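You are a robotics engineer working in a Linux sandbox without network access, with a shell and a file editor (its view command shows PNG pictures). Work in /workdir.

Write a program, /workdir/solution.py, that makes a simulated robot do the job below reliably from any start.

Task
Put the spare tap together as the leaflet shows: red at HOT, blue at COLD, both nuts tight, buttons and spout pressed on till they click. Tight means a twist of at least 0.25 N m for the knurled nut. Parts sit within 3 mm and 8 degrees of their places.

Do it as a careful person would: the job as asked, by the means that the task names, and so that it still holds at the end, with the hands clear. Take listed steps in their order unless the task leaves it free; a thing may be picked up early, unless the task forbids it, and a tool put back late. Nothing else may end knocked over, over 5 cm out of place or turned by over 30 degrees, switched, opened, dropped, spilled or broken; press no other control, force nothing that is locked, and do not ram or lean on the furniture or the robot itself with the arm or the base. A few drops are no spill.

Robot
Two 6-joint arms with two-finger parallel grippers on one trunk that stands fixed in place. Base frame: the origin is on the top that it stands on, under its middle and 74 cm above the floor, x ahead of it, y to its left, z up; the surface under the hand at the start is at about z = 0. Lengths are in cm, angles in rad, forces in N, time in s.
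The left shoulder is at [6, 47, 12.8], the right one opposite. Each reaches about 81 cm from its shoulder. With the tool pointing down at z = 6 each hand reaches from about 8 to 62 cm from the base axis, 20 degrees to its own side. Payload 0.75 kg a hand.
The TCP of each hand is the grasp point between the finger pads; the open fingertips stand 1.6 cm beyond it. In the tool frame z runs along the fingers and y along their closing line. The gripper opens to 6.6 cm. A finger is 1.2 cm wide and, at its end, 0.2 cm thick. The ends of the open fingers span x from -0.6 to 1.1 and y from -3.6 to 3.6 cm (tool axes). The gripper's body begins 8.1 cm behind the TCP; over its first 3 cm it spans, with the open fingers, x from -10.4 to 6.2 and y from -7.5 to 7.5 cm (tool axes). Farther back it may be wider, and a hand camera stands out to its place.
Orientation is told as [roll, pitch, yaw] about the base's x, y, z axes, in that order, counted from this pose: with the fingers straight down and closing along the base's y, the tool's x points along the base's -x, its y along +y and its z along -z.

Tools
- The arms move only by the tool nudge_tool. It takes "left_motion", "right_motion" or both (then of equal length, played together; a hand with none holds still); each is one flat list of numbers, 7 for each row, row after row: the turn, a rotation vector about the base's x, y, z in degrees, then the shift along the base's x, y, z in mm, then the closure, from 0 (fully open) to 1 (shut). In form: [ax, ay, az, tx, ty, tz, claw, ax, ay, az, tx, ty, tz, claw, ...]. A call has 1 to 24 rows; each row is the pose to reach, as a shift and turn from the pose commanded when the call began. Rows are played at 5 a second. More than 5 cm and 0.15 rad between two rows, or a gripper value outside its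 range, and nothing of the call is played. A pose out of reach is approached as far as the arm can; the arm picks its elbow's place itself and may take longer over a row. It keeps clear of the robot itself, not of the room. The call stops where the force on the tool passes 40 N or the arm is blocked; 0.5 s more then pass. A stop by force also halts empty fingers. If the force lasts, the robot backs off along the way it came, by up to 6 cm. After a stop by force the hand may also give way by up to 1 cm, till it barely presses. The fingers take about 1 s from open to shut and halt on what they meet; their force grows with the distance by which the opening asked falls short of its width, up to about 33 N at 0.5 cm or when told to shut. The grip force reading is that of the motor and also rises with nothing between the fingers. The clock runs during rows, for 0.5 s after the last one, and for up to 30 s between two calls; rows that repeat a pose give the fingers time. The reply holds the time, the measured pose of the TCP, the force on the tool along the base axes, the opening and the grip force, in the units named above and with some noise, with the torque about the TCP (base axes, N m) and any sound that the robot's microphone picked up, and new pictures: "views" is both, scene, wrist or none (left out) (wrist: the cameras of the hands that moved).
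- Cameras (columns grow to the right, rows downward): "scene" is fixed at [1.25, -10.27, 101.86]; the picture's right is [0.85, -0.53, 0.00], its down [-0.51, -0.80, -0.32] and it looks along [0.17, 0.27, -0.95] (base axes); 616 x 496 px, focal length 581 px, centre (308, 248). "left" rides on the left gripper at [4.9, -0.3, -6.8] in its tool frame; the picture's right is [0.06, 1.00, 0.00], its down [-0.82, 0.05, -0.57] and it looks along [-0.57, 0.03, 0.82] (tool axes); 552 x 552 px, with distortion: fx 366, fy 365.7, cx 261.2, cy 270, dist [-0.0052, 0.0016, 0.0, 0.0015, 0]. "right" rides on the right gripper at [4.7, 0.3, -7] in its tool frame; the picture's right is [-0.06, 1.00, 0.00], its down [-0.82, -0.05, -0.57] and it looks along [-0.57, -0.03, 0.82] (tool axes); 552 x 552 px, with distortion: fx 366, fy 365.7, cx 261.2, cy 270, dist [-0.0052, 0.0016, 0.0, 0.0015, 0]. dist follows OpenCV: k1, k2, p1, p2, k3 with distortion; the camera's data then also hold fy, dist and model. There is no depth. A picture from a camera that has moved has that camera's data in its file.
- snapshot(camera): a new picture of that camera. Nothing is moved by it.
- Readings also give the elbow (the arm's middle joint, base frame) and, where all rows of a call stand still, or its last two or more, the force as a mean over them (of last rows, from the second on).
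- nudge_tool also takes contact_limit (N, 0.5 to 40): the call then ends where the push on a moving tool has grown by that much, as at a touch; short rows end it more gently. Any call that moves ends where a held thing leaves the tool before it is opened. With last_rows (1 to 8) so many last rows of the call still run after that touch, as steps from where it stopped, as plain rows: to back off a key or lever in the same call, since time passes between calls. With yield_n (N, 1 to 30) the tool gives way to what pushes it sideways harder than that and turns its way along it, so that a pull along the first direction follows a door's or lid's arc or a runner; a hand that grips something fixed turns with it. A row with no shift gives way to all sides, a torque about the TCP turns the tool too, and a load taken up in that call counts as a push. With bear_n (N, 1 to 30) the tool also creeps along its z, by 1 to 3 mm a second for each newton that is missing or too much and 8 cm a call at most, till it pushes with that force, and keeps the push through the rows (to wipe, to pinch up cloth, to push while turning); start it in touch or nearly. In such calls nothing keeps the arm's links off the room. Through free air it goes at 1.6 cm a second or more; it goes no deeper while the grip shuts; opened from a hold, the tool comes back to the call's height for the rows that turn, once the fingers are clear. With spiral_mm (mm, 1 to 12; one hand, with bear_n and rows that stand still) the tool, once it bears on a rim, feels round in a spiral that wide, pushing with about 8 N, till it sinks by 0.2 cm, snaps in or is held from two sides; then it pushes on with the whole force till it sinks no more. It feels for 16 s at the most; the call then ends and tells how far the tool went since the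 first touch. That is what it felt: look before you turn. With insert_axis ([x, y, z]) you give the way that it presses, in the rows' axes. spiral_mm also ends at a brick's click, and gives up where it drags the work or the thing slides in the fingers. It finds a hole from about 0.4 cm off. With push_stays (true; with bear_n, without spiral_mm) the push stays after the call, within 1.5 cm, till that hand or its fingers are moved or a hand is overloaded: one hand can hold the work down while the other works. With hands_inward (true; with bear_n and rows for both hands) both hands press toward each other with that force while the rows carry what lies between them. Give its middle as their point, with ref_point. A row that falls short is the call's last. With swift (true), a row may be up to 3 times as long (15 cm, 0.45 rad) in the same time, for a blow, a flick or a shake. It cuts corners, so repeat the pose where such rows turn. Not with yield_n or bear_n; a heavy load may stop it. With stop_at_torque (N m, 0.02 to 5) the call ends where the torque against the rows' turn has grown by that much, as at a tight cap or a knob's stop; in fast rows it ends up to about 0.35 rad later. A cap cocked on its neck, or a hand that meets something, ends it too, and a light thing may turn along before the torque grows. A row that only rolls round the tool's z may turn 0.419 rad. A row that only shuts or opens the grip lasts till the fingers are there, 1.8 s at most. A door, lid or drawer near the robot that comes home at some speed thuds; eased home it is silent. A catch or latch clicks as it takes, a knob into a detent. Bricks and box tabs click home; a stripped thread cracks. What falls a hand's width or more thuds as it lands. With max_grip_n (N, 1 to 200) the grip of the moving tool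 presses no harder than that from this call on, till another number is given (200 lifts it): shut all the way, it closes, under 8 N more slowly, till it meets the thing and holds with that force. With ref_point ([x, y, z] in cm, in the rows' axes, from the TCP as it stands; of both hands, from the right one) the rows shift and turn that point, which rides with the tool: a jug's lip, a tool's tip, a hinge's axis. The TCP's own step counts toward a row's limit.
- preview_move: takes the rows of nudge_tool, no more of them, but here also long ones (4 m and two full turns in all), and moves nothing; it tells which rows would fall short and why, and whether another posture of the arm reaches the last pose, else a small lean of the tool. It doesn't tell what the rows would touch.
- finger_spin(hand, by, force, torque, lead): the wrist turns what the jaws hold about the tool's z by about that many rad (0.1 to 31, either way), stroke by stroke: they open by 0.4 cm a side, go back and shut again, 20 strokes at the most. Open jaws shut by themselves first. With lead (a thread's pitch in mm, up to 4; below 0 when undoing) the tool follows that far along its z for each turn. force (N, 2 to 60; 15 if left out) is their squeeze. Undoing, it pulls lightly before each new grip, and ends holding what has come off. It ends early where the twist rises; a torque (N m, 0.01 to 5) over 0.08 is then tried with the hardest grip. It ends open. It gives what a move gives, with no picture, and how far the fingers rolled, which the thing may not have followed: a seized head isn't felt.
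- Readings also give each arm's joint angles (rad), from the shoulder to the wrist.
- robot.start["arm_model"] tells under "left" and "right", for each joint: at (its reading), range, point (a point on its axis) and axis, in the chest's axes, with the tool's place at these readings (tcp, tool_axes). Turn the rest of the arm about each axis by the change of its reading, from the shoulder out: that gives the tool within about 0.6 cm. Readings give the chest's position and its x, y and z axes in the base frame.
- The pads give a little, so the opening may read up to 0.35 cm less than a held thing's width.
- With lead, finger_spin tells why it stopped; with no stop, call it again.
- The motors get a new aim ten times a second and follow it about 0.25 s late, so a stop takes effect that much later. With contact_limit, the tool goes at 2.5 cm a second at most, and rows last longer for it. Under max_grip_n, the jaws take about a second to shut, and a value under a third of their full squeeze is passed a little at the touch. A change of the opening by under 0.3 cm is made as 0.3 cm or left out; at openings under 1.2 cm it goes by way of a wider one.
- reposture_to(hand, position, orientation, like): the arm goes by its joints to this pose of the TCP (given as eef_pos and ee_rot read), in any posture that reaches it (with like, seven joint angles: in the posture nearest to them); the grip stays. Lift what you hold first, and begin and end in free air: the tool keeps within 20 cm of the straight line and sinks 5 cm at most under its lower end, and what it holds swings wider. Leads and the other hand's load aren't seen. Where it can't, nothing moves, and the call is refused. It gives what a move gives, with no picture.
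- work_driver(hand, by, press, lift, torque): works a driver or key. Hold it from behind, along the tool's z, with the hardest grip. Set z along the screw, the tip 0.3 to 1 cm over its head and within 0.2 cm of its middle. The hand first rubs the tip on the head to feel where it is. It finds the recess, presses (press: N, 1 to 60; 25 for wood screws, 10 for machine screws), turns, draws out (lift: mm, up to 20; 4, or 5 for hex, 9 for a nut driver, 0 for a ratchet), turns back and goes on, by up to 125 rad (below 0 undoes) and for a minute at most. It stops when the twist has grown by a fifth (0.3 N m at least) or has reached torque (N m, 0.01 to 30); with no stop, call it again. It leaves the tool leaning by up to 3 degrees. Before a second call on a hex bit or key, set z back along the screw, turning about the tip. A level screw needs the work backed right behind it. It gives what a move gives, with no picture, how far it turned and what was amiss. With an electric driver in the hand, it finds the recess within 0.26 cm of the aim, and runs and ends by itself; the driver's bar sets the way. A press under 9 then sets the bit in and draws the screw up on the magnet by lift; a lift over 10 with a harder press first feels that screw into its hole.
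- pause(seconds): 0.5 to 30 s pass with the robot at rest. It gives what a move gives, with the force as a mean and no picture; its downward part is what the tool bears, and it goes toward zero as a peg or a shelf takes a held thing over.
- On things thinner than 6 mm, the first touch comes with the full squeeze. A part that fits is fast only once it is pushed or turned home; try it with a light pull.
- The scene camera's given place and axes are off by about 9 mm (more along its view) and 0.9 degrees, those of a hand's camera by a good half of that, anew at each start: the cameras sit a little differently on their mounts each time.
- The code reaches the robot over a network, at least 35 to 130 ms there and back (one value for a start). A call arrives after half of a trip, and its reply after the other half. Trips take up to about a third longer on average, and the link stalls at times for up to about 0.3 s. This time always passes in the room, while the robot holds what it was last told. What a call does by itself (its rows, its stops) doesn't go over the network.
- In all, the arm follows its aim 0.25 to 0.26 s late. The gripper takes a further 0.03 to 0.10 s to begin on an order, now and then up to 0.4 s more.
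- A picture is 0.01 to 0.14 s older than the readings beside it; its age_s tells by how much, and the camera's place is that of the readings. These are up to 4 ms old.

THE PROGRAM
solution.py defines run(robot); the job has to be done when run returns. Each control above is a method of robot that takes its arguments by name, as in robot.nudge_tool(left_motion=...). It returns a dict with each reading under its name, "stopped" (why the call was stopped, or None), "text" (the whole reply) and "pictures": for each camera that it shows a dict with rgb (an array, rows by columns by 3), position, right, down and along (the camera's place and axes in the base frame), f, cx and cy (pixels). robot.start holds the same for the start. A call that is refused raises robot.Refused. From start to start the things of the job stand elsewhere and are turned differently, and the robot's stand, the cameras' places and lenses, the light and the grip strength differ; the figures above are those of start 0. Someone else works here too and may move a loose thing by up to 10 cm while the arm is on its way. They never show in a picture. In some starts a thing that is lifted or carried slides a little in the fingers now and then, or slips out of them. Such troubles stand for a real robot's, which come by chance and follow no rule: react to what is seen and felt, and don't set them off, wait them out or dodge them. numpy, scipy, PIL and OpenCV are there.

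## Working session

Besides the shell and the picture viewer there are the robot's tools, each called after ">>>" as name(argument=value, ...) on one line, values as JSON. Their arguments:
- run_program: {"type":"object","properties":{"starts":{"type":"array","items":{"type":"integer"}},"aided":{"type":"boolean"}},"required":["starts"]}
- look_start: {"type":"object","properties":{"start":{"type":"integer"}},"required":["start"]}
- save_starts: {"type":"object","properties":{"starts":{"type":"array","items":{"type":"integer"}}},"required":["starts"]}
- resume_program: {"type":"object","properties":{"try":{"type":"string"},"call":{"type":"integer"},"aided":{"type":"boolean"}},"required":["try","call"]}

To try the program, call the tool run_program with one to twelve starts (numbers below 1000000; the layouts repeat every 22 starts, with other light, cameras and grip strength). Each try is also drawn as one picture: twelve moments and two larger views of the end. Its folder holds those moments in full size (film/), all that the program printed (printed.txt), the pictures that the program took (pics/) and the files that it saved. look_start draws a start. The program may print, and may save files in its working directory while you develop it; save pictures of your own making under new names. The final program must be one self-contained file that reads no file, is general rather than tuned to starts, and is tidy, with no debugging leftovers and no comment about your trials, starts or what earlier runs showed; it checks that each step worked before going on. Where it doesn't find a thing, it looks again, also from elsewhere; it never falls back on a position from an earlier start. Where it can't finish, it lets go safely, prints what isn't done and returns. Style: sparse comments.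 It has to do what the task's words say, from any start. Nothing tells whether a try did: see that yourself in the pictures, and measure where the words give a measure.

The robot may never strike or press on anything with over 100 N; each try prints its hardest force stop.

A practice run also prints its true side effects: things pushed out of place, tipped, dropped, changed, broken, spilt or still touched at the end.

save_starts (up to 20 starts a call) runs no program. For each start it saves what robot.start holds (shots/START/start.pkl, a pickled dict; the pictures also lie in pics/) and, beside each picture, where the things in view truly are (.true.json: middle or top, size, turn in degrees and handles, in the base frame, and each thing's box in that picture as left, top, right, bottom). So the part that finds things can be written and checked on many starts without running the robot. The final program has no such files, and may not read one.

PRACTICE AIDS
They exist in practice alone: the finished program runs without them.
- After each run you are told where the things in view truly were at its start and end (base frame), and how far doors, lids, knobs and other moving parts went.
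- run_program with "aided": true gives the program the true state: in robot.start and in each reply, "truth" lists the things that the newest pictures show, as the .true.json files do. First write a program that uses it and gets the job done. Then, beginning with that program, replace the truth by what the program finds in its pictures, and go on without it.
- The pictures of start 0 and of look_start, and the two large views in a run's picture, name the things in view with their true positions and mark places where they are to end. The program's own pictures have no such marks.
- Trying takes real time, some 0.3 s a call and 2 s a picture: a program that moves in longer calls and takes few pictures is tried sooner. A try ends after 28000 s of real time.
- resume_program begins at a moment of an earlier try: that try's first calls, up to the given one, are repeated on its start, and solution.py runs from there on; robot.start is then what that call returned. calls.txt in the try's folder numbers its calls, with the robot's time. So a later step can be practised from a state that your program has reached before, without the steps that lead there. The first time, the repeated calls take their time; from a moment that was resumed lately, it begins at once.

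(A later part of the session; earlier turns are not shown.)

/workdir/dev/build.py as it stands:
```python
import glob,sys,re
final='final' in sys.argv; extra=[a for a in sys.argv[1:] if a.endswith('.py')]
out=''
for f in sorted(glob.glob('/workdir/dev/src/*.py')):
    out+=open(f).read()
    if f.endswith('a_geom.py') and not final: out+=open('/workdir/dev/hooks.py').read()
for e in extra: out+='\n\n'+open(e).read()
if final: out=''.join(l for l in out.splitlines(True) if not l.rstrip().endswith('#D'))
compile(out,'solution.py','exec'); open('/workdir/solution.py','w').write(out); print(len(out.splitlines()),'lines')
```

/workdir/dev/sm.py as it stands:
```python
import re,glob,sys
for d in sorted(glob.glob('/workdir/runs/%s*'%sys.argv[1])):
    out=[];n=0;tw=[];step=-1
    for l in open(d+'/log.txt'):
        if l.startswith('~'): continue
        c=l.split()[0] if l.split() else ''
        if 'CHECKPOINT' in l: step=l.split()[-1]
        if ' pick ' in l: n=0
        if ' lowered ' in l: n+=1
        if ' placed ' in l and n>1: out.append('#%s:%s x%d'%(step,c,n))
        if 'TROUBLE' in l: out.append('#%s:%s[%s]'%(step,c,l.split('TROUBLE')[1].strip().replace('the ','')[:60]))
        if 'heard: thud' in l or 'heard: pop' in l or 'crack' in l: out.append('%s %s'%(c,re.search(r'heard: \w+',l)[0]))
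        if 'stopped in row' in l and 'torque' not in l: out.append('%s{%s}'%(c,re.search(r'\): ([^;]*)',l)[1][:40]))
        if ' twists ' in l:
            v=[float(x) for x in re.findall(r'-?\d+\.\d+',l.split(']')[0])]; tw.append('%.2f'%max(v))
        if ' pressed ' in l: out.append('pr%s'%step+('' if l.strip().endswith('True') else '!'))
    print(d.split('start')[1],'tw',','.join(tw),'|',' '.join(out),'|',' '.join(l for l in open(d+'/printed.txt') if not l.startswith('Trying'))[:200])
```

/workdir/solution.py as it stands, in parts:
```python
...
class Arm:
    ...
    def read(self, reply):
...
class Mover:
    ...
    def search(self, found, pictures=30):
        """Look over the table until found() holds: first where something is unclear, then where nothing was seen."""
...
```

>>> run_program(starts=[440000,440001,440002,440003,440004,440005,440006,440007,440008,440009,440012,440013])

```text
start 440000: the program ran to its end; ended at 1113 s after 710 calls; force stops 0; side effects: none; picture: runs/039_start440000/film.png
truly, at the start (base frame, cm): red cartridge middle [14.0, 32.8, 3.2], turned 42.0 degrees; valve cover middle [42.9, 20.9, 1.7], turned -93.0 degrees; square handle middle [16.1, 22.0, 1.1], turned 5.0 degrees; blue cartridge middle [42.9, 29.1, 3.2], turned -32.0 degrees; valve cover middle [51.2, 46.7, 1.7], turned -111.0 degrees; square handle middle [34.9, 36.5, 1.1], turned 139.0 degrees; spout flange middle [16.3, -5.7, 0.7], turned 72.0 degrees; knurled nut middle [13.0, 2.6, 0.8], turned 42.0 degrees; red button middle [37.5, 26.3, 0.6], turned 94.0 degrees; knurled nut middle [26.0, -9.1, 0.8], turned 59.0 degrees; blue button middle [22.5, 32.9, 0.6], turned 128.0 degrees; tap spout middle [38.2, -7.6, 4.3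], turned 172.0 degrees; cartridge stand middle [21.5, 12.0, 0.7], turned -90.0 degrees; spout stand middle [37.8, -22.0, 1.7], turned -90.0 degrees; leaflet middle [59.6, 13.2, 13.3], turned -93.0 degrees
truly, at the end (base frame, cm): valve cover middle [34.9, 15.0, 5.7], turned -90.0 degrees; square handle middle [35.0, 15.0, 8.8], turned 0.0 degrees; valve cover middle [35.0, -5.0, 5.7], turned 0.0 degrees; square handle middle [35.1, -5.1, 8.8], turned -90.0 degrees; spout flange middle [35.1, 4.9, 4.7], turned 90.0 degrees; red button middle [35.0, 15.0, 10.6], turned 93.0 degrees; blue button middle [35.0, -5.0, 10.6], turned -117.0 degrees; tap spout middle [30.0, 5.0, 10.8], turned -90.0 degrees; spout stand middle [37.8, -22.0, 1.7], turned -90.0 degrees

start 440001: the program ran to its end; ended at 1251 s after 805 calls; force stops 0; side effects: none; picture: runs/039_start440001/film.png
truly, at the start (base frame, cm): red cartridge middle [49.4, 12.2, 3.2], turned 125.0 degrees; valve cover middle [15.5, 31.5, 1.7], turned -107.0 degrees; square handle middle [53.1, 34.6, 1.1], turned 20.0 degrees; blue cartridge middle [48.5, -3.5, 3.2], turned 124.0 degrees; valve cover middle [16.2, 4.0, 1.7], turned 23.0 degrees; square handle middle [44.3, 36.1, 1.1], turned -97.0 degrees; spout flange middle [10.6, -19.1, 0.7], turned -123.0 degrees; knurled nut middle [28.2, -3.7, 0.8], turned -101.0 degrees; red button middle [26.3, 23.4, 0.6], turned -173.0 degrees; knurled nut middle [27.3, -15.0, 0.8], turned -103.0 degrees; blue button middle [20.5, 15.8, 0.6], turned -53.0 degrees; tap spout middle [51.1, -27.2, 3.0], turned -135.0 degrees; cartridge stand middle [26.5, 7.0, 0.7], turned -90.0 degrees; spout stand middle [42.9, -32.6, 1.7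], turned -70.0 degrees; leaflet middle [65.6, 5.6, 13.3], turned -88.0 degrees
truly, at the end (base frame, cm): valve cover middle [40.1, -10.0, 5.7], turned -90.0 degrees; square handle middle [40.0, -10.0, 8.8], turned 0.0 degrees; valve cover middle [40.0, 10.0, 5.7], turned 0.0 degrees; square handle middle [40.0, 10.0, 8.8], turned 180.0 degrees; spout flange middle [40.0, 0.1, 4.7], turned 90.0 degrees; red button middle [40.0, 10.0, 10.6], turned -175.0 degrees; blue button middle [40.0, -10.0, 10.6], turned -84.0 degrees; tap spout middle [35.0, 0.0, 10.8], turned -90.0 degrees; spout stand middle [42.9, -32.6, 1.7], turned -70.0 degrees
Trying again because the red cartridge is not where it was.

start 440002: the program ran to its end; ended at 1205 s after 739 calls; force stops 0; side effects: none; picture: runs/039_start440002/film.png
truly, at the start (base frame, cm): red cartridge middle [25.4, -24.2, 3.2], turned -1.0 degrees; valve cover middle [11.8, 5.3, 1.7], turned 149.0 degrees; square handle middle [14.8, -11.2, 1.1], turned -115.0 degrees; blue cartridge middle [17.4, -2.1, 3.2], turned -158.0 degrees; valve cover middle [49.8, 24.1, 1.7], turned -41.0 degrees; square handle middle [32.3, 13.8, 1.1], turned 90.0 degrees; spout flange middle [14.7, -27.1, 0.7], turned -102.0 degrees; knurled nut middle [34.0, -10.3, 0.8], turned -174.0 degrees; red button middle [28.6, 6.9, 0.6], turned 118.0 degrees; knurled nut middle [25.5, -15.3, 0.8], turned -85.0 degrees; blue button middle [27.4, 23.8, 0.6], turned 107.0 degrees; tap spout middle [30.7, -45.8, 2.6], turned -102.0 degrees; spout stand middle [35.5, -37.4, 1.7], turned -87.0 degrees; leaflet middle [58.6, -17.1, 13.3], turned -84.0 degrees; cartridge stand middle [26.5, -3.0, 0.7],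 turned -90.0 degrees
truly, at the end (base frame, cm): valve cover middle [40.1, -20.0, 5.7], turned 90.0 degrees; square handle middle [40.0, -20.0, 8.8], turned -180.0 degrees; valve cover middle [40.0, 0.0, 5.7], turned -90.0 degrees; square handle middle [40.0, 0.0, 8.8], turned -90.0 degrees; spout flange middle [40.1, -10.0, 4.7], turned -180.0 degrees; red button middle [40.0, 0.0, 10.6], turned 122.0 degrees; blue button middle [40.0, -20.0, 10.6], turned -162.0 degrees; tap spout middle [35.0, -10.0, 10.8], turned -90.0 degrees; spout stand middle [35.5, -37.4, 1.7], turned -87.0 degrees

start 440003: the program ran to its end; ended at 1345 s after 844 calls; force stops 0; side effects: none; picture: runs/039_start440003/film.png
truly, at the start (base frame, cm): red cartridge middle [48.5, -7.0, 3.2], turned -67.0 degrees; valve cover middle [34.4, 22.0, 1.7], turned -40.0 degrees; square handle middle [53.0, 35.1, 1.1], turned 1.0 degrees; blue cartridge middle [9.8, 20.8, 3.2], turned -94.0 degrees; valve cover middle [49.1, 12.1, 1.7], turned 112.0 degrees; square handle middle [21.4, 31.8, 1.1], turned 36.0 degrees; spout flange middle [28.7, -3.5, 0.7], turned 156.0 degrees; knurled nut middle [17.8, 6.3, 0.8], turned -100.0 degrees; red button middle [16.8, 12.6, 0.6], turned -177.0 degrees; knurled nut middle [17.5, -15.8, 0.8], turned -99.0 degrees; blue button middle [35.7, 31.8, 0.6], turned 173.0 degrees; tap spout middle [23.8, -34.7, 2.1], turned 72.0 degrees; spout stand middle [28.5, -26.3, 1.7], turned -66.0 degrees; cartridge stand middle [26.5, 7.0, 0.7], turned -90.0 degrees; leaflet middle [65.5, 2.1, 13.3], turned -88.0 degrees
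truly, at the end (base frame, cm): valve cover middle [40.0, -10.0, 5.7], turned -90.0 degrees; square handle middle [40.0, 10.0, 8.8], turned -90.0 degrees; valve cover middle [40.0, 9.9, 5.7], turned 0.0 degrees; square handle middle [40.1, -10.0, 8.8], turned 0.0 degrees; spout flange middle [40.0, 0.1, 4.7], turned 180.0 degrees; red button middle [40.0, 9.9, 10.6], turned -174.0 degrees; blue button middle [40.0, -10.0, 10.6], turned 177.0 degrees; tap spout middle [35.0, 0.0, 10.8], turned -90.0 degrees; spout stand middle [28.6, -26.3, 1.7], turned -67.0 degrees

start 440004: the program ran to its end; ended at 1117 s after 689 calls; force stops 0; side effects: none; picture: runs/039_start440004/film.png
truly, at the start (base frame, cm): red cartridge middle [27.6, 3.3, 3.2], turned -70.0 degrees; valve cover middle [42.4, -3.1, 1.7], turned -90.0 degrees; square handle middle [29.7, 29.6, 1.1], turned 101.0 degrees; blue cartridge middle [19.6, -7.1, 3.2], turned -122.0 degrees; valve cover middle [42.3, 21.4, 1.7], turned -168.0 degrees; square handle middle [8.2, 24.4, 1.1], turned 29.0 degrees; spout flange middle [11.7, -17.9, 0.7], turned 169.0 degrees; knurled nut middle [11.3, -3.3, 0.8], turned 15.0 degrees; red button middle [16.1, 21.2, 0.6], turned -54.0 degrees; knurled nut middle [20.5, -13.3, 0.8], turned -173.0 degrees; blue button middle [21.6, 17.3, 0.6], turned 47.0 degrees; tap spout middle [29.1, -29.0, 2.1], turned 59.0 degrees; spout stand middle [37.7, -27.0, 1.7], turned -90.0 degrees; cartridge stand middle [21.5, 7.0, 0.7], turned -90.0 degrees; leaflet middle [60.0, -0.5, 13.3], turned -94.0 degrees
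truly, at the end (base frame, cm): valve cover middle [35.0, -9.9, 5.7], turned 180.0 degrees; square handle middle [35.0, 10.0, 8.8], turned 90.0 degrees; valve cover middle [35.0, 10.0, 5.7], turned 180.0 degrees; square handle middle [35.0, -9.9, 8.8], turned 180.0 degrees; spout flange middle [35.0, 0.1, 4.7], turned 180.0 degrees; red button middle [35.0, 10.0, 10.6], turned -63.0 degrees; blue button middle [35.1, -10.0, 10.6], turned -45.0 degrees; tap spout middle [30.0, 0.0, 10.8], turned -90.0 degrees; spout stand middle [37.7, -27.0, 1.7], turned -90.0 degrees

start 440005: the program ran to its end; ended at 1090 s after 705 calls; force stops 0; side effects: none; picture: runs/039_start440005/film.png
truly, at the start (base frame, cm): red cartridge middle [42.6, 10.0, 3.2], turned 49.0 degrees; valve cover middle [27.7, 30.5, 1.7], turned 95.0 degrees; square handle middle [21.8, 43.4, 1.1], turned 2.0 degrees; blue cartridge middle [28.8, 5.9, 3.2], turned 22.0 degrees; valve cover middle [38.6, 25.1, 1.7], turned 145.0 degrees; square handle middle [41.9, 38.6, 1.1], turned 75.0 degrees; spout flange middle [21.4, -19.8, 0.7], turned -130.0 degrees; knurled nut middle [12.3, 13.7, 0.8], turned -142.0 degrees; red button middle [18.8, 21.8, 0.6], turned 6.0 degrees; knurled nut middle [21.8, -8.8, 0.8], turned 133.0 degrees; blue button middle [13.9, 21.0, 0.6], turned 102.0 degrees; tap spout middle [27.8, -34.7, 2.1], turned 91.0 degrees; cartridge stand middle [21.5, 12.0, 0.7], turned -90.0 degrees; spout stand middle [37.7, -22.0, 1.7], turned -90.0 degrees; leaflet middle [60.4, 6.0, 13.3], turned -87.0 degrees
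truly, at the end (base frame, cm): valve cover middle [35.0, -5.1, 5.7], turned 180.0 degrees; square handle middle [35.0, -5.0, 8.8], turned 90.0 degrees; valve cover middle [35.0, 15.0, 5.7], turned 90.0 degrees; square handle middle [35.0, 15.0, 8.8], turned 0.0 degrees; spout flange middle [35.0, 5.1, 4.7], turned 90.0 degrees; red button middle [35.0, 15.0, 10.6], turned 10.0 degrees; blue button middle [35.0, -5.0, 10.6], turned -112.0 degrees; tap spout middle [30.0, 5.0, 10.8], turned -90.0 degrees; spout stand middle [37.7, -22.0, 1.7], turned -90.0 degrees

start 440006: the program ran to its end; ended at 1021 s after 631 calls; force stops 0; side effects: none; picture: runs/039_start440006/film.png
truly, at the start (base frame, cm): red cartridge middle [23.1, -11.5, 3.2], turned -98.0 degrees; valve cover middle [34.7, 31.4, 1.7], turned 1.0 degrees; square handle middle [20.9, 27.9, 1.1], turned -109.0 degrees; blue cartridge middle [41.3, 16.2, 3.2], turned -97.0 degrees; valve cover middle [31.5, 41.4, 1.7], turned 63.0 degrees; square handle middle [47.3, 38.6, 1.1], turned 0.0 degrees; spout flange middle [10.3, -17.7, 0.7], turned 72.0 degrees; knurled nut middle [11.5, 5.5, 0.8], turned -146.0 degrees; red button middle [5.3, 19.5, 0.6], turned -131.0 degrees; knurled nut middle [23.2, 7.2, 0.8], turned 129.0 degrees; blue button middle [9.8, 25.4, 0.6], turned -102.0 degrees; tap spout middle [25.6, -21.8, 2.1], turned 83.0 degrees; spout stand middle [32.7, -17.0, 1.7], turned -90.0 degrees; leaflet middle [55.3, 10.4, 13.3], turned -93.0 degrees; cartridge stand middle [16.5, 17.0, 0.7], turned -90.0 degrees
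truly, at the end (base frame, cm): valve cover middle [30.0, 19.9, 5.7], turned -90.0 degrees; square handle middle [30.0, 20.0, 8.8], turned 0.0 degrees; valve cover middle [30.0, 0.0, 5.7], turned 0.0 degrees; square handle middle [30.0, -0.1, 8.8], turned 0.0 degrees; spout flange middle [30.0, 9.9, 4.7], turned 0.0 degrees; red button middle [30.0, 20.0, 10.6], turned -69.0 degrees; blue button middle [30.0, 0.0, 10.6], turned -111.0 degrees; tap spout middle [25.0, 9.9, 10.8], turned -89.0 degrees; cartridge stand middle [16.5, 17.0, 0.7], turned -90.0 degrees; spout stand middle [32.7, -17.0, 1.7], turned -90.0 degrees

start 440007: the program ran to its end; ended at 1020 s after 659 calls; force stops 0; side effects: none; picture: runs/039_start440007/film.png
truly, at the start (base frame, cm): red cartridge middle [23.9, -0.1, 3.2], turned -134.0 degrees; valve cover middle [28.9, 33.5, 1.7], turned 13.0 degrees; square handle middle [16.3, 23.1, 1.1], turned -45.0 degrees; blue cartridge middle [38.3, -3.0, 3.2], turned 95.0 degrees; valve cover middle [27.8, 23.3, 1.7], turned 147.0 degrees; square handle middle [-1.0, 17.6, 1.1], turned -18.0 degrees; spout flange middle [12.5, -28.2, 0.7], turned 173.0 degrees; knurled nut middle [6.7, -8.0, 0.8], turned 68.0 degrees; red button middle [9.2, 6.8, 0.6], turned 95.0 degrees; knurled nut middle [12.7, -15.7, 0.8], turned -131.0 degrees; blue button middle [17.7, 16.4, 0.6], turned 32.0 degrees; tap spout middle [27.6, -35.9, 2.8], turned -78.0 degrees; spout stand middle [28.7, -29.0, 1.7], turned -76.0 degrees; leaflet middle [54.1, 1.1, 13.3], turned -85.0 degrees
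truly, at the end (base frame, cm): valve cover middle [30.0, -10.0, 5.7], turned 90.0 degrees; square handle middle [30.0, 10.0, 8.8], turned -90.0 degrees; valve cover middle [29.9, 10.0, 5.7], turned 90.0 degrees; square handle middle [30.0, -9.9, 8.8], turned 90.0 degrees; spout flange middle [30.1, 0.1, 4.7], turned 180.0 degrees; red button middle [30.0, 10.0, 10.6], turned 38.0 degrees; blue button middle [30.0, -9.9, 10.6], turned -148.0 degrees; tap spout middle [25.0, 0.0, 10.8], turned -90.0 degrees; spout stand middle [28.7, -29.0, 1.7], turned -76.0 degrees

start 440008: the program ran to its end; ended at 1107 s after 722 calls; force stops 0; side effects: none; picture: runs/039_start440008/film.png
truly, at the start (base frame, cm): red cartridge middle [45.1, 10.6, 3.2], turned -73.0 degrees; valve cover middle [13.4, -4.2, 1.7], turned -146.0 degrees; square handle middle [12.1, 17.6, 1.1], turned -137.0 degrees; blue cartridge middle [41.2, -0.4, 3.2], turned 17.0 degrees; valve cover middle [36.7, 22.4, 1.7], turned 89.0 degrees; square handle middle [29.6, 24.2, 1.1], turned -171.0 degrees; spout flange middle [21.6, -15.9, 0.7], turned -11.0 degrees; knurled nut middle [15.2, -27.0, 0.8], turned 35.0 degrees; red button middle [18.6, 7.9, 0.6], turned -139.0 degrees; knurled nut middle [24.1, -28.6, 0.8], turned -147.0 degrees; blue button middle [28.7, 9.3, 0.6], turned 144.0 degrees; tap spout middle [38.7, -41.0, 3.1], turned -168.0 degrees; cartridge stand middle [21.5, -3.0, 0.7], turned -90.0 degrees; leaflet middle [58.5, -3.4, 13.3], turned -91.0 degrees; spout stand middle [46.0, -42.5, 1.7], turned -103.0 degrees
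truly, at the end (base frame, cm): valve cover middle [35.0, 0.1, 5.7], turned 0.0 degrees; square handle middle [35.1, -20.0, 8.8], turned -90.0 degrees; valve cover middle [35.0, -20.0, 5.7], turned 90.0 degrees; square handle middle [35.0, 0.0, 8.8], turned 0.0 degrees; spout flange middle [35.0, -9.9, 4.7], turned 0.0 degrees; blue button middle [35.1, -20.0, 10.6], turned 87.0 degrees; tap spout middle [30.0, -10.0, 10.8], turned -90.0 degrees; spout stand middle [46.0, -42.5, 1.7], turned -103.0 degrees
Trying again because the handle is not where it was.

start 440009: the program ran to its end; ended at 1220 s after 790 calls; force stops 0; side effects: none; picture: runs/039_start440009/film.png
truly, at the start (base frame, cm): red cartridge middle [29.7, -12.3, 3.2], turned 94.0 degrees; valve cover middle [28.4, 27.4, 1.7], turned -113.0 degrees; square handle middle [20.2, 32.5, 1.1], turned 73.0 degrees; blue cartridge middle [51.7, 6.8, 3.2], turned -104.0 degrees; valve cover middle [48.5, 49.4, 1.7], turned 22.0 degrees; square handle middle [33.8, 44.7, 1.1], turned 10.0 degrees; spout flange middle [26.5, -23.4, 0.7], turned -17.0 degrees; knurled nut middle [11.4, 11.2, 0.8], turned -60.0 degrees; red button middle [32.9, 18.8, 0.6], turned -94.0 degrees; knurled nut middle [17.6, -4.4, 0.8], turned 52.0 degrees; blue button middle [20.0, 26.9, 0.6], turned -112.0 degrees; tap spout middle [45.0, -12.3, 2.6], turned 20.0 degrees; spout stand middle [42.7, -17.0, 1.7], turned -90.0 degrees; cartridge stand middle [26.5, 17.0, 0.7], turned -90.0 degrees; leaflet middle [65.4, 21.2, 13.3], turned -91.0 degrees
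truly, at the end (base frame, cm): valve cover middle [40.0, 20.0, 5.7], turned 0.0 degrees; square handle middle [40.0, 19.9, 8.8], turned 90.0 degrees; valve cover middle [40.0, -0.1, 5.7], turned 90.0 degrees; square handle middle [40.0, -0.1, 8.8], turned 90.0 degrees; spout flange middle [40.0, 10.0, 4.7], turned 90.0 degrees; red button middle [40.0, 19.9, 10.6], turned -100.0 degrees; blue button middle [40.0, 0.0, 10.6], turned 68.0 degrees; tap spout middle [35.0, 10.0, 10.8], turned -90.0 degrees; cartridge stand middle [26.5, 17.0, 0.7], turned -90.0 degrees

start 440012: the program ran to its end; ended at 1071 s after 698 calls; force stops 0; side effects: none; picture: runs/039_start440012/film.png
truly, at the start (base frame, cm): red cartridge middle [13.0, 12.7, 3.2], turned 55.0 degrees; valve cover middle [48.8, 24.0, 1.7], turned 151.0 degrees; square handle middle [39.4, 37.0, 1.1], turned -115.0 degrees; blue cartridge middle [32.9, 3.6, 3.2], turned 130.0 degrees; valve cover middle [49.7, 38.6, 1.7], turned -129.0 degrees; square handle middle [22.5, 48.4, 1.1], turned 100.0 degrees; spout flange middle [47.8, 9.9, 0.7], turned 122.0 degrees; knurled nut middle [19.2, 15.4, 0.8], turned -152.0 degrees; red button middle [30.6, 25.1, 0.6], turned -149.0 degrees; knurled nut middle [20.4, -9.8, 0.8], turned -56.0 degrees; blue button middle [15.1, 31.5, 0.6], turned 5.0 degrees; tap spout middle [41.5, -26.5, 2.7], turned -127.0 degrees; cartridge stand middle [26.5, 17.0, 0.7], turned -90.0 degrees; spout stand middle [48.4, -20.9, 1.7], turned -102.0 degrees; leaflet middle [65.5, 16.2, 13.3], turned -89.0 degrees
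truly, at the end (base frame, cm): valve cover middle [40.1, 20.0, 5.7], turned 180.0 degrees; square handle middle [40.1, 20.0, 8.8], turned -90.0 degrees; valve cover middle [40.0, -0.1, 5.7], turned 90.0 degrees; square handle middle [40.1, 0.0, 8.8], turned -180.0 degrees; spout flange middle [40.0, 10.0, 4.7], turned -90.0 degrees; red button middle [40.1, 20.0, 10.6], turned -2.0 degrees; blue button middle [40.0, 0.0, 10.6], turned -105.0 degrees; tap spout middle [35.0, 10.0, 10.8], turned -90.0 degrees; cartridge stand middle [26.5, 17.0, 0.7], turned -90.0 degrees

start 440013: the program ran to its end; ended at 1144 s after 682 calls; force stops 0; side effects: none; picture: runs/039_start440013/film.png
truly, at the start (base frame, cm): red cartridge middle [9.8, 19.4, 3.2], turned -111.0 degrees; valve cover middle [27.4, 7.3, 1.7], turned -4.0 degrees; square handle middle [31.6, 27.5, 1.1], turned -85.0 degrees; blue cartridge middle [26.0, -2.1, 3.2], turned 6.0 degrees; valve cover middle [44.5, 11.9, 1.7], turned -31.0 degrees; square handle middle [56.3, 38.0, 1.1], turned 111.0 degrees; spout flange middle [19.2, -18.2, 0.7], turned 52.0 degrees; knurled nut middle [11.5, 4.1, 0.8], turned -152.0 degrees; red button middle [18.4, 19.8, 0.6], turned 88.0 degrees; knurled nut middle [23.2, -10.8, 0.8], turned -178.0 degrees; blue button middle [16.2, 31.5, 0.6], turned -104.0 degrees; tap spout middle [40.4, -31.8, 2.1], turned -159.0 degrees; cartridge stand middle [21.5, 12.0, 0.7], turned -90.0 degrees; spout stand middle [37.8, -21.7, 1.7], turned -91.0 degrees; leaflet middle [60.6, 10.0, 13.3], turned -92.0 degrees
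truly, at the end (base frame, cm): valve cover middle [35.0, -5.0, 5.7], turned -90.0 degrees; square handle middle [35.1, 14.9, 8.8], turned 179.0 degrees; valve cover middle [35.1, 15.0, 5.7], turned -180.0 degrees; square handle middle [35.0, -4.9, 8.8], turned 90.0 degrees; spout flange middle [35.0, 5.1, 4.7], turned -90.0 degrees; red button middle [35.0, 14.9, 10.6], turned 86.0 degrees; blue button middle [35.0, -5.0, 10.6], turned 102.0 degrees; tap spout middle [30.0, 5.0, 10.8], turned -90.0 degrees; spout stand middle [37.8, -21.7, 1.7], turned -91.0 degrees
```

```bash
cd /workdir; python dev/sm.py 039 | cut -c1-250; grep -E "saw red button|heard|placed red b" runs/039_start440008/log.txt | tail -9 | cut -c1-150; ls runs/039_start440008/film; python - <<'E'
import cv2,glob,numpy as np
a=cv2.imread('/workdir/runs/039_start440008/film.png')[600:,:640]
f=sorted(glob.glob('/workdir/runs/039_start440008/an/*.jpg'))[-3:]
cv2.imwrite('/workdir/pics/m1.png',np.vstack([np.hstack([a,np.zeros((400,560,3),'uint8')]),np.hstack([cv2.resize(cv2.imread(x),(400,400)) for x in f])]))
E
```

```text
440000 tw 0.51,0.41 | pr11 | 
440001 tw 0.48,0.43 | #0:47[red cartridge is not where it was] pr11 | 
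440002 tw 0.41,0.53 | #0:99 x2 pr11 | 
440003 tw 0.48,0.46 | pr11 | 
440004 tw 0.51,0.44 | pr11 | 
440005 tw 0.44,0.45 | pr11 | 
440006 tw 0.46,0.48 | pr11 | 
440007 tw 0.43,0.50 | pr11 | 
440008 tw 0.42,0.51 | #7:481[handle is not where it was] pr11 | 
440009 tw 0.47,0.42 | pr11 | 
440012 tw 0.43,0.42 | #11:680 x2 pr11 | 
440013 tw 0.43,0.50 | #11:681 x2 | 
 586 TEXT nudge_tool ['heard: snap']
~ 587   saw red button q 0.91 n 29 chi 0 d 8 [-0.02  0.05 -0.15 -0.84  0.12 -0.01]
~ 592   saw red button q 0.96 n 27 chi 1 d 16 [-0.34 -0.74  1.28 -0.96  0.12 -0.06]
 592 placed red button True [-0.21 -0.23  0.   -0.05 -0.02 -0.  ]
 623 TEXT nudge_tool ['heard: snap']
~ 649   saw red button q 0.93 n 26 chi 1 d 19 [ 0.15  0.29  0.62 -0.23  0.44  0.05]
~ 652   saw red button q 0.95 n 36 chi 0 d 15 [ 0.22  0.06  0.08 -0.14  0.18 -0.07]
~ 671   saw red button q 0.94 n 25 chi 0 d 17 [ 0.01 -0.12 -0.19  0.03  0.   -0.06]
 719 TEXT nudge_tool ['heard: snap']
00_0s.png
01_42s.png
02_83s.png
03_139s.png
04_194s.png
05_269s.png
06_372s.png
07_519s.png
08_673s.png
09_830s.png
10_972s.png
11_1107s.png
```

View /workdir/pics/m1.png

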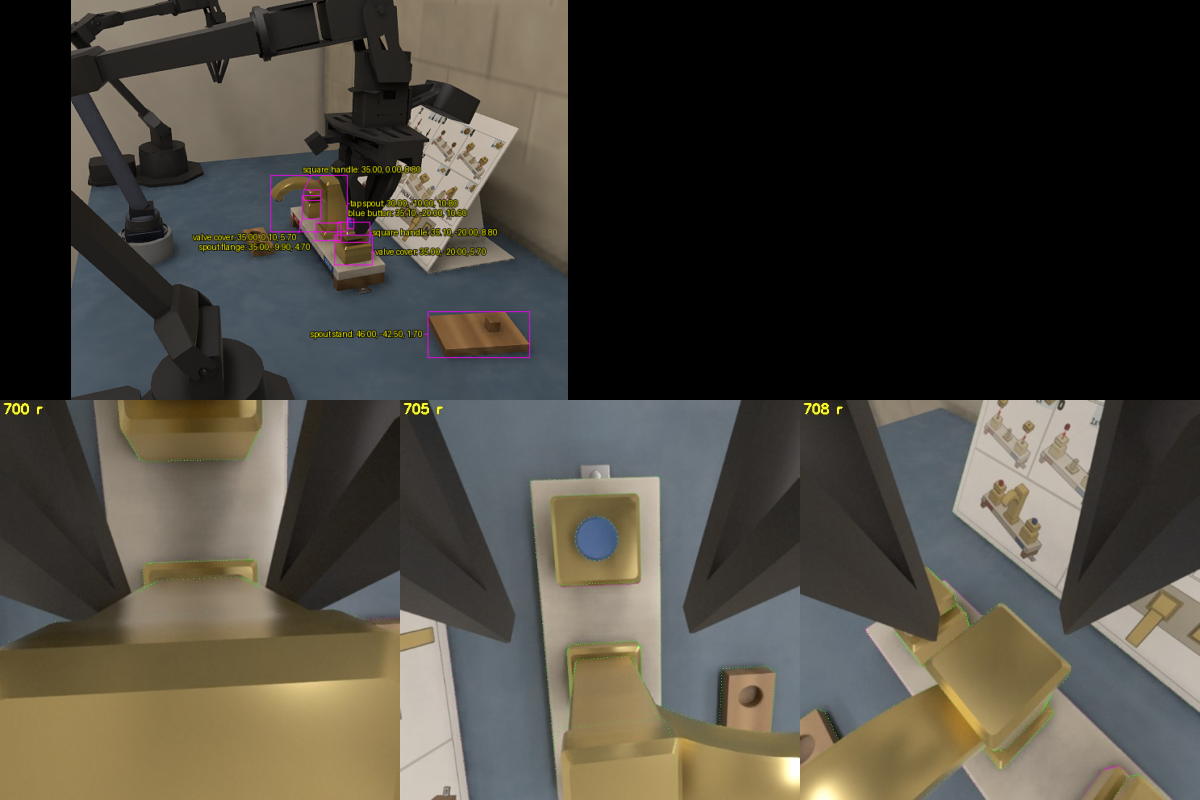

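```bash
cd /workdir; python dev/build.py final; awk 'length>130' solution.py | wc -l; grep -n "note(\|open(\|#D\|pickle\|truth\|import os\|sleep" solution.py; grep -n "#" solution.py | grep -v "# ---" | cut -c1-170; grep -n "print(" solution.py; python - <<'E'
import ast,re
s=open('/workdir/solution.py').read(); t=ast.parse(s)
names=[n.name for n in ast.walk(t) if isinstance(n,(ast.FunctionDef,ast.ClassDef))]+[x.id for n in t.body if isinstance(n,ast.Assign) for tg in n.targets for x in ast.walk(tg) if isinstance(x,ast.Name)]
print('unused',[n for n in set(names) if len(re.findall(r'\b'+n+r'\b',s))<2 and not n.startswith('__')])
print([ast.get_docstring(n) for n in ast.walk(t) if isinstance(n,(ast.FunctionDef,ast.ClassDef,ast.Module)) and ast.get_docstring(n) and re.search(r'\b(trial|run|start \d|earlier|test)',ast.get_docstring(n))])
E
cp solution.py dev/final_040.py
```

```text
2314 lines
0
209:PINCH = np.array([0.35, 0.0, 1.25])  # where the fingertips meet a part, in the tool frame
234:    for y in (-2.75, 2.75):  # the peg is at one of these two places
282:    m.n1[m.points[:, 2] < -2.2] = 0  # only the tapered ends are fitted
559:        if detail:  # anything may show through a hole
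584:        if self.close:  # brass mirrors what is around it, so any change of shade may be its edge
754:    LAG = np.array([[3, 47, 15, 2, 4, 3], [-4, 4, -1, -2, -5, -3]]) * 1e-3  # behind the aim, moving down and up in angle
755:    GIVE = np.array([0, 0.065, 0.06, 0.25, 0.25, 0.25]) * 1e-3  # rad for each N cm
756:    STRENGTH = 0.975  # the effort up to which the shoulder still rises
1002:            if self.force[2] - free < 3:  # all joints but the shoulder can take the tool off its line
1040:DECK_TRIM = Model().box((-4.6, -14.5, 0), (-4.5, 14.5, DECK_TOP), WHITE)  # its labels and its brass
1043:TIPPED = turn(EY, -35.4)  # the spout does not stand upright; it tips on to its mouth
1052:        self.fresh, self.askew = True, False  # found since the survey and not examined; not upright on the table
1643:# Height of each part's foot when it is home, and when it first meets what is already on the deck.
1648:SEATED = {RED_BUTTON: 0.5, BLUE_BUTTON: 0.5, SPOUT: 1.2}  # how high a push fit may stand before it is pressed
1665:WEAK = 10  # the cost of a grip that only serves to move a part over the table
1832:            for _ in range(3 + self.righting):  # so many stops in a row are looked ahead
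1854:        for lean in (0, 15, -15, 30, -30, 45, -45, 70, -70):  # a part that has swung far is left to drop flat
2072:            except (Trouble, ValueError, IndexError, cv2.error) as trouble:  # an odd picture can upset the numerics
2087:NUDGES = (0, 0, 0.1, -0.1, 0.18, -0.18)  # along the line of sight, where the camera judges worst
2076:                print(f"Trying again because {trouble}.")
2309:        print(f"Stopped because {trouble}. Not done:", ", ".join(kind.name + where[end] for kind, end in todo))
2314:            print(f"The {arm.hand} hand is not clear: {trouble}.")
unused []
[]
```

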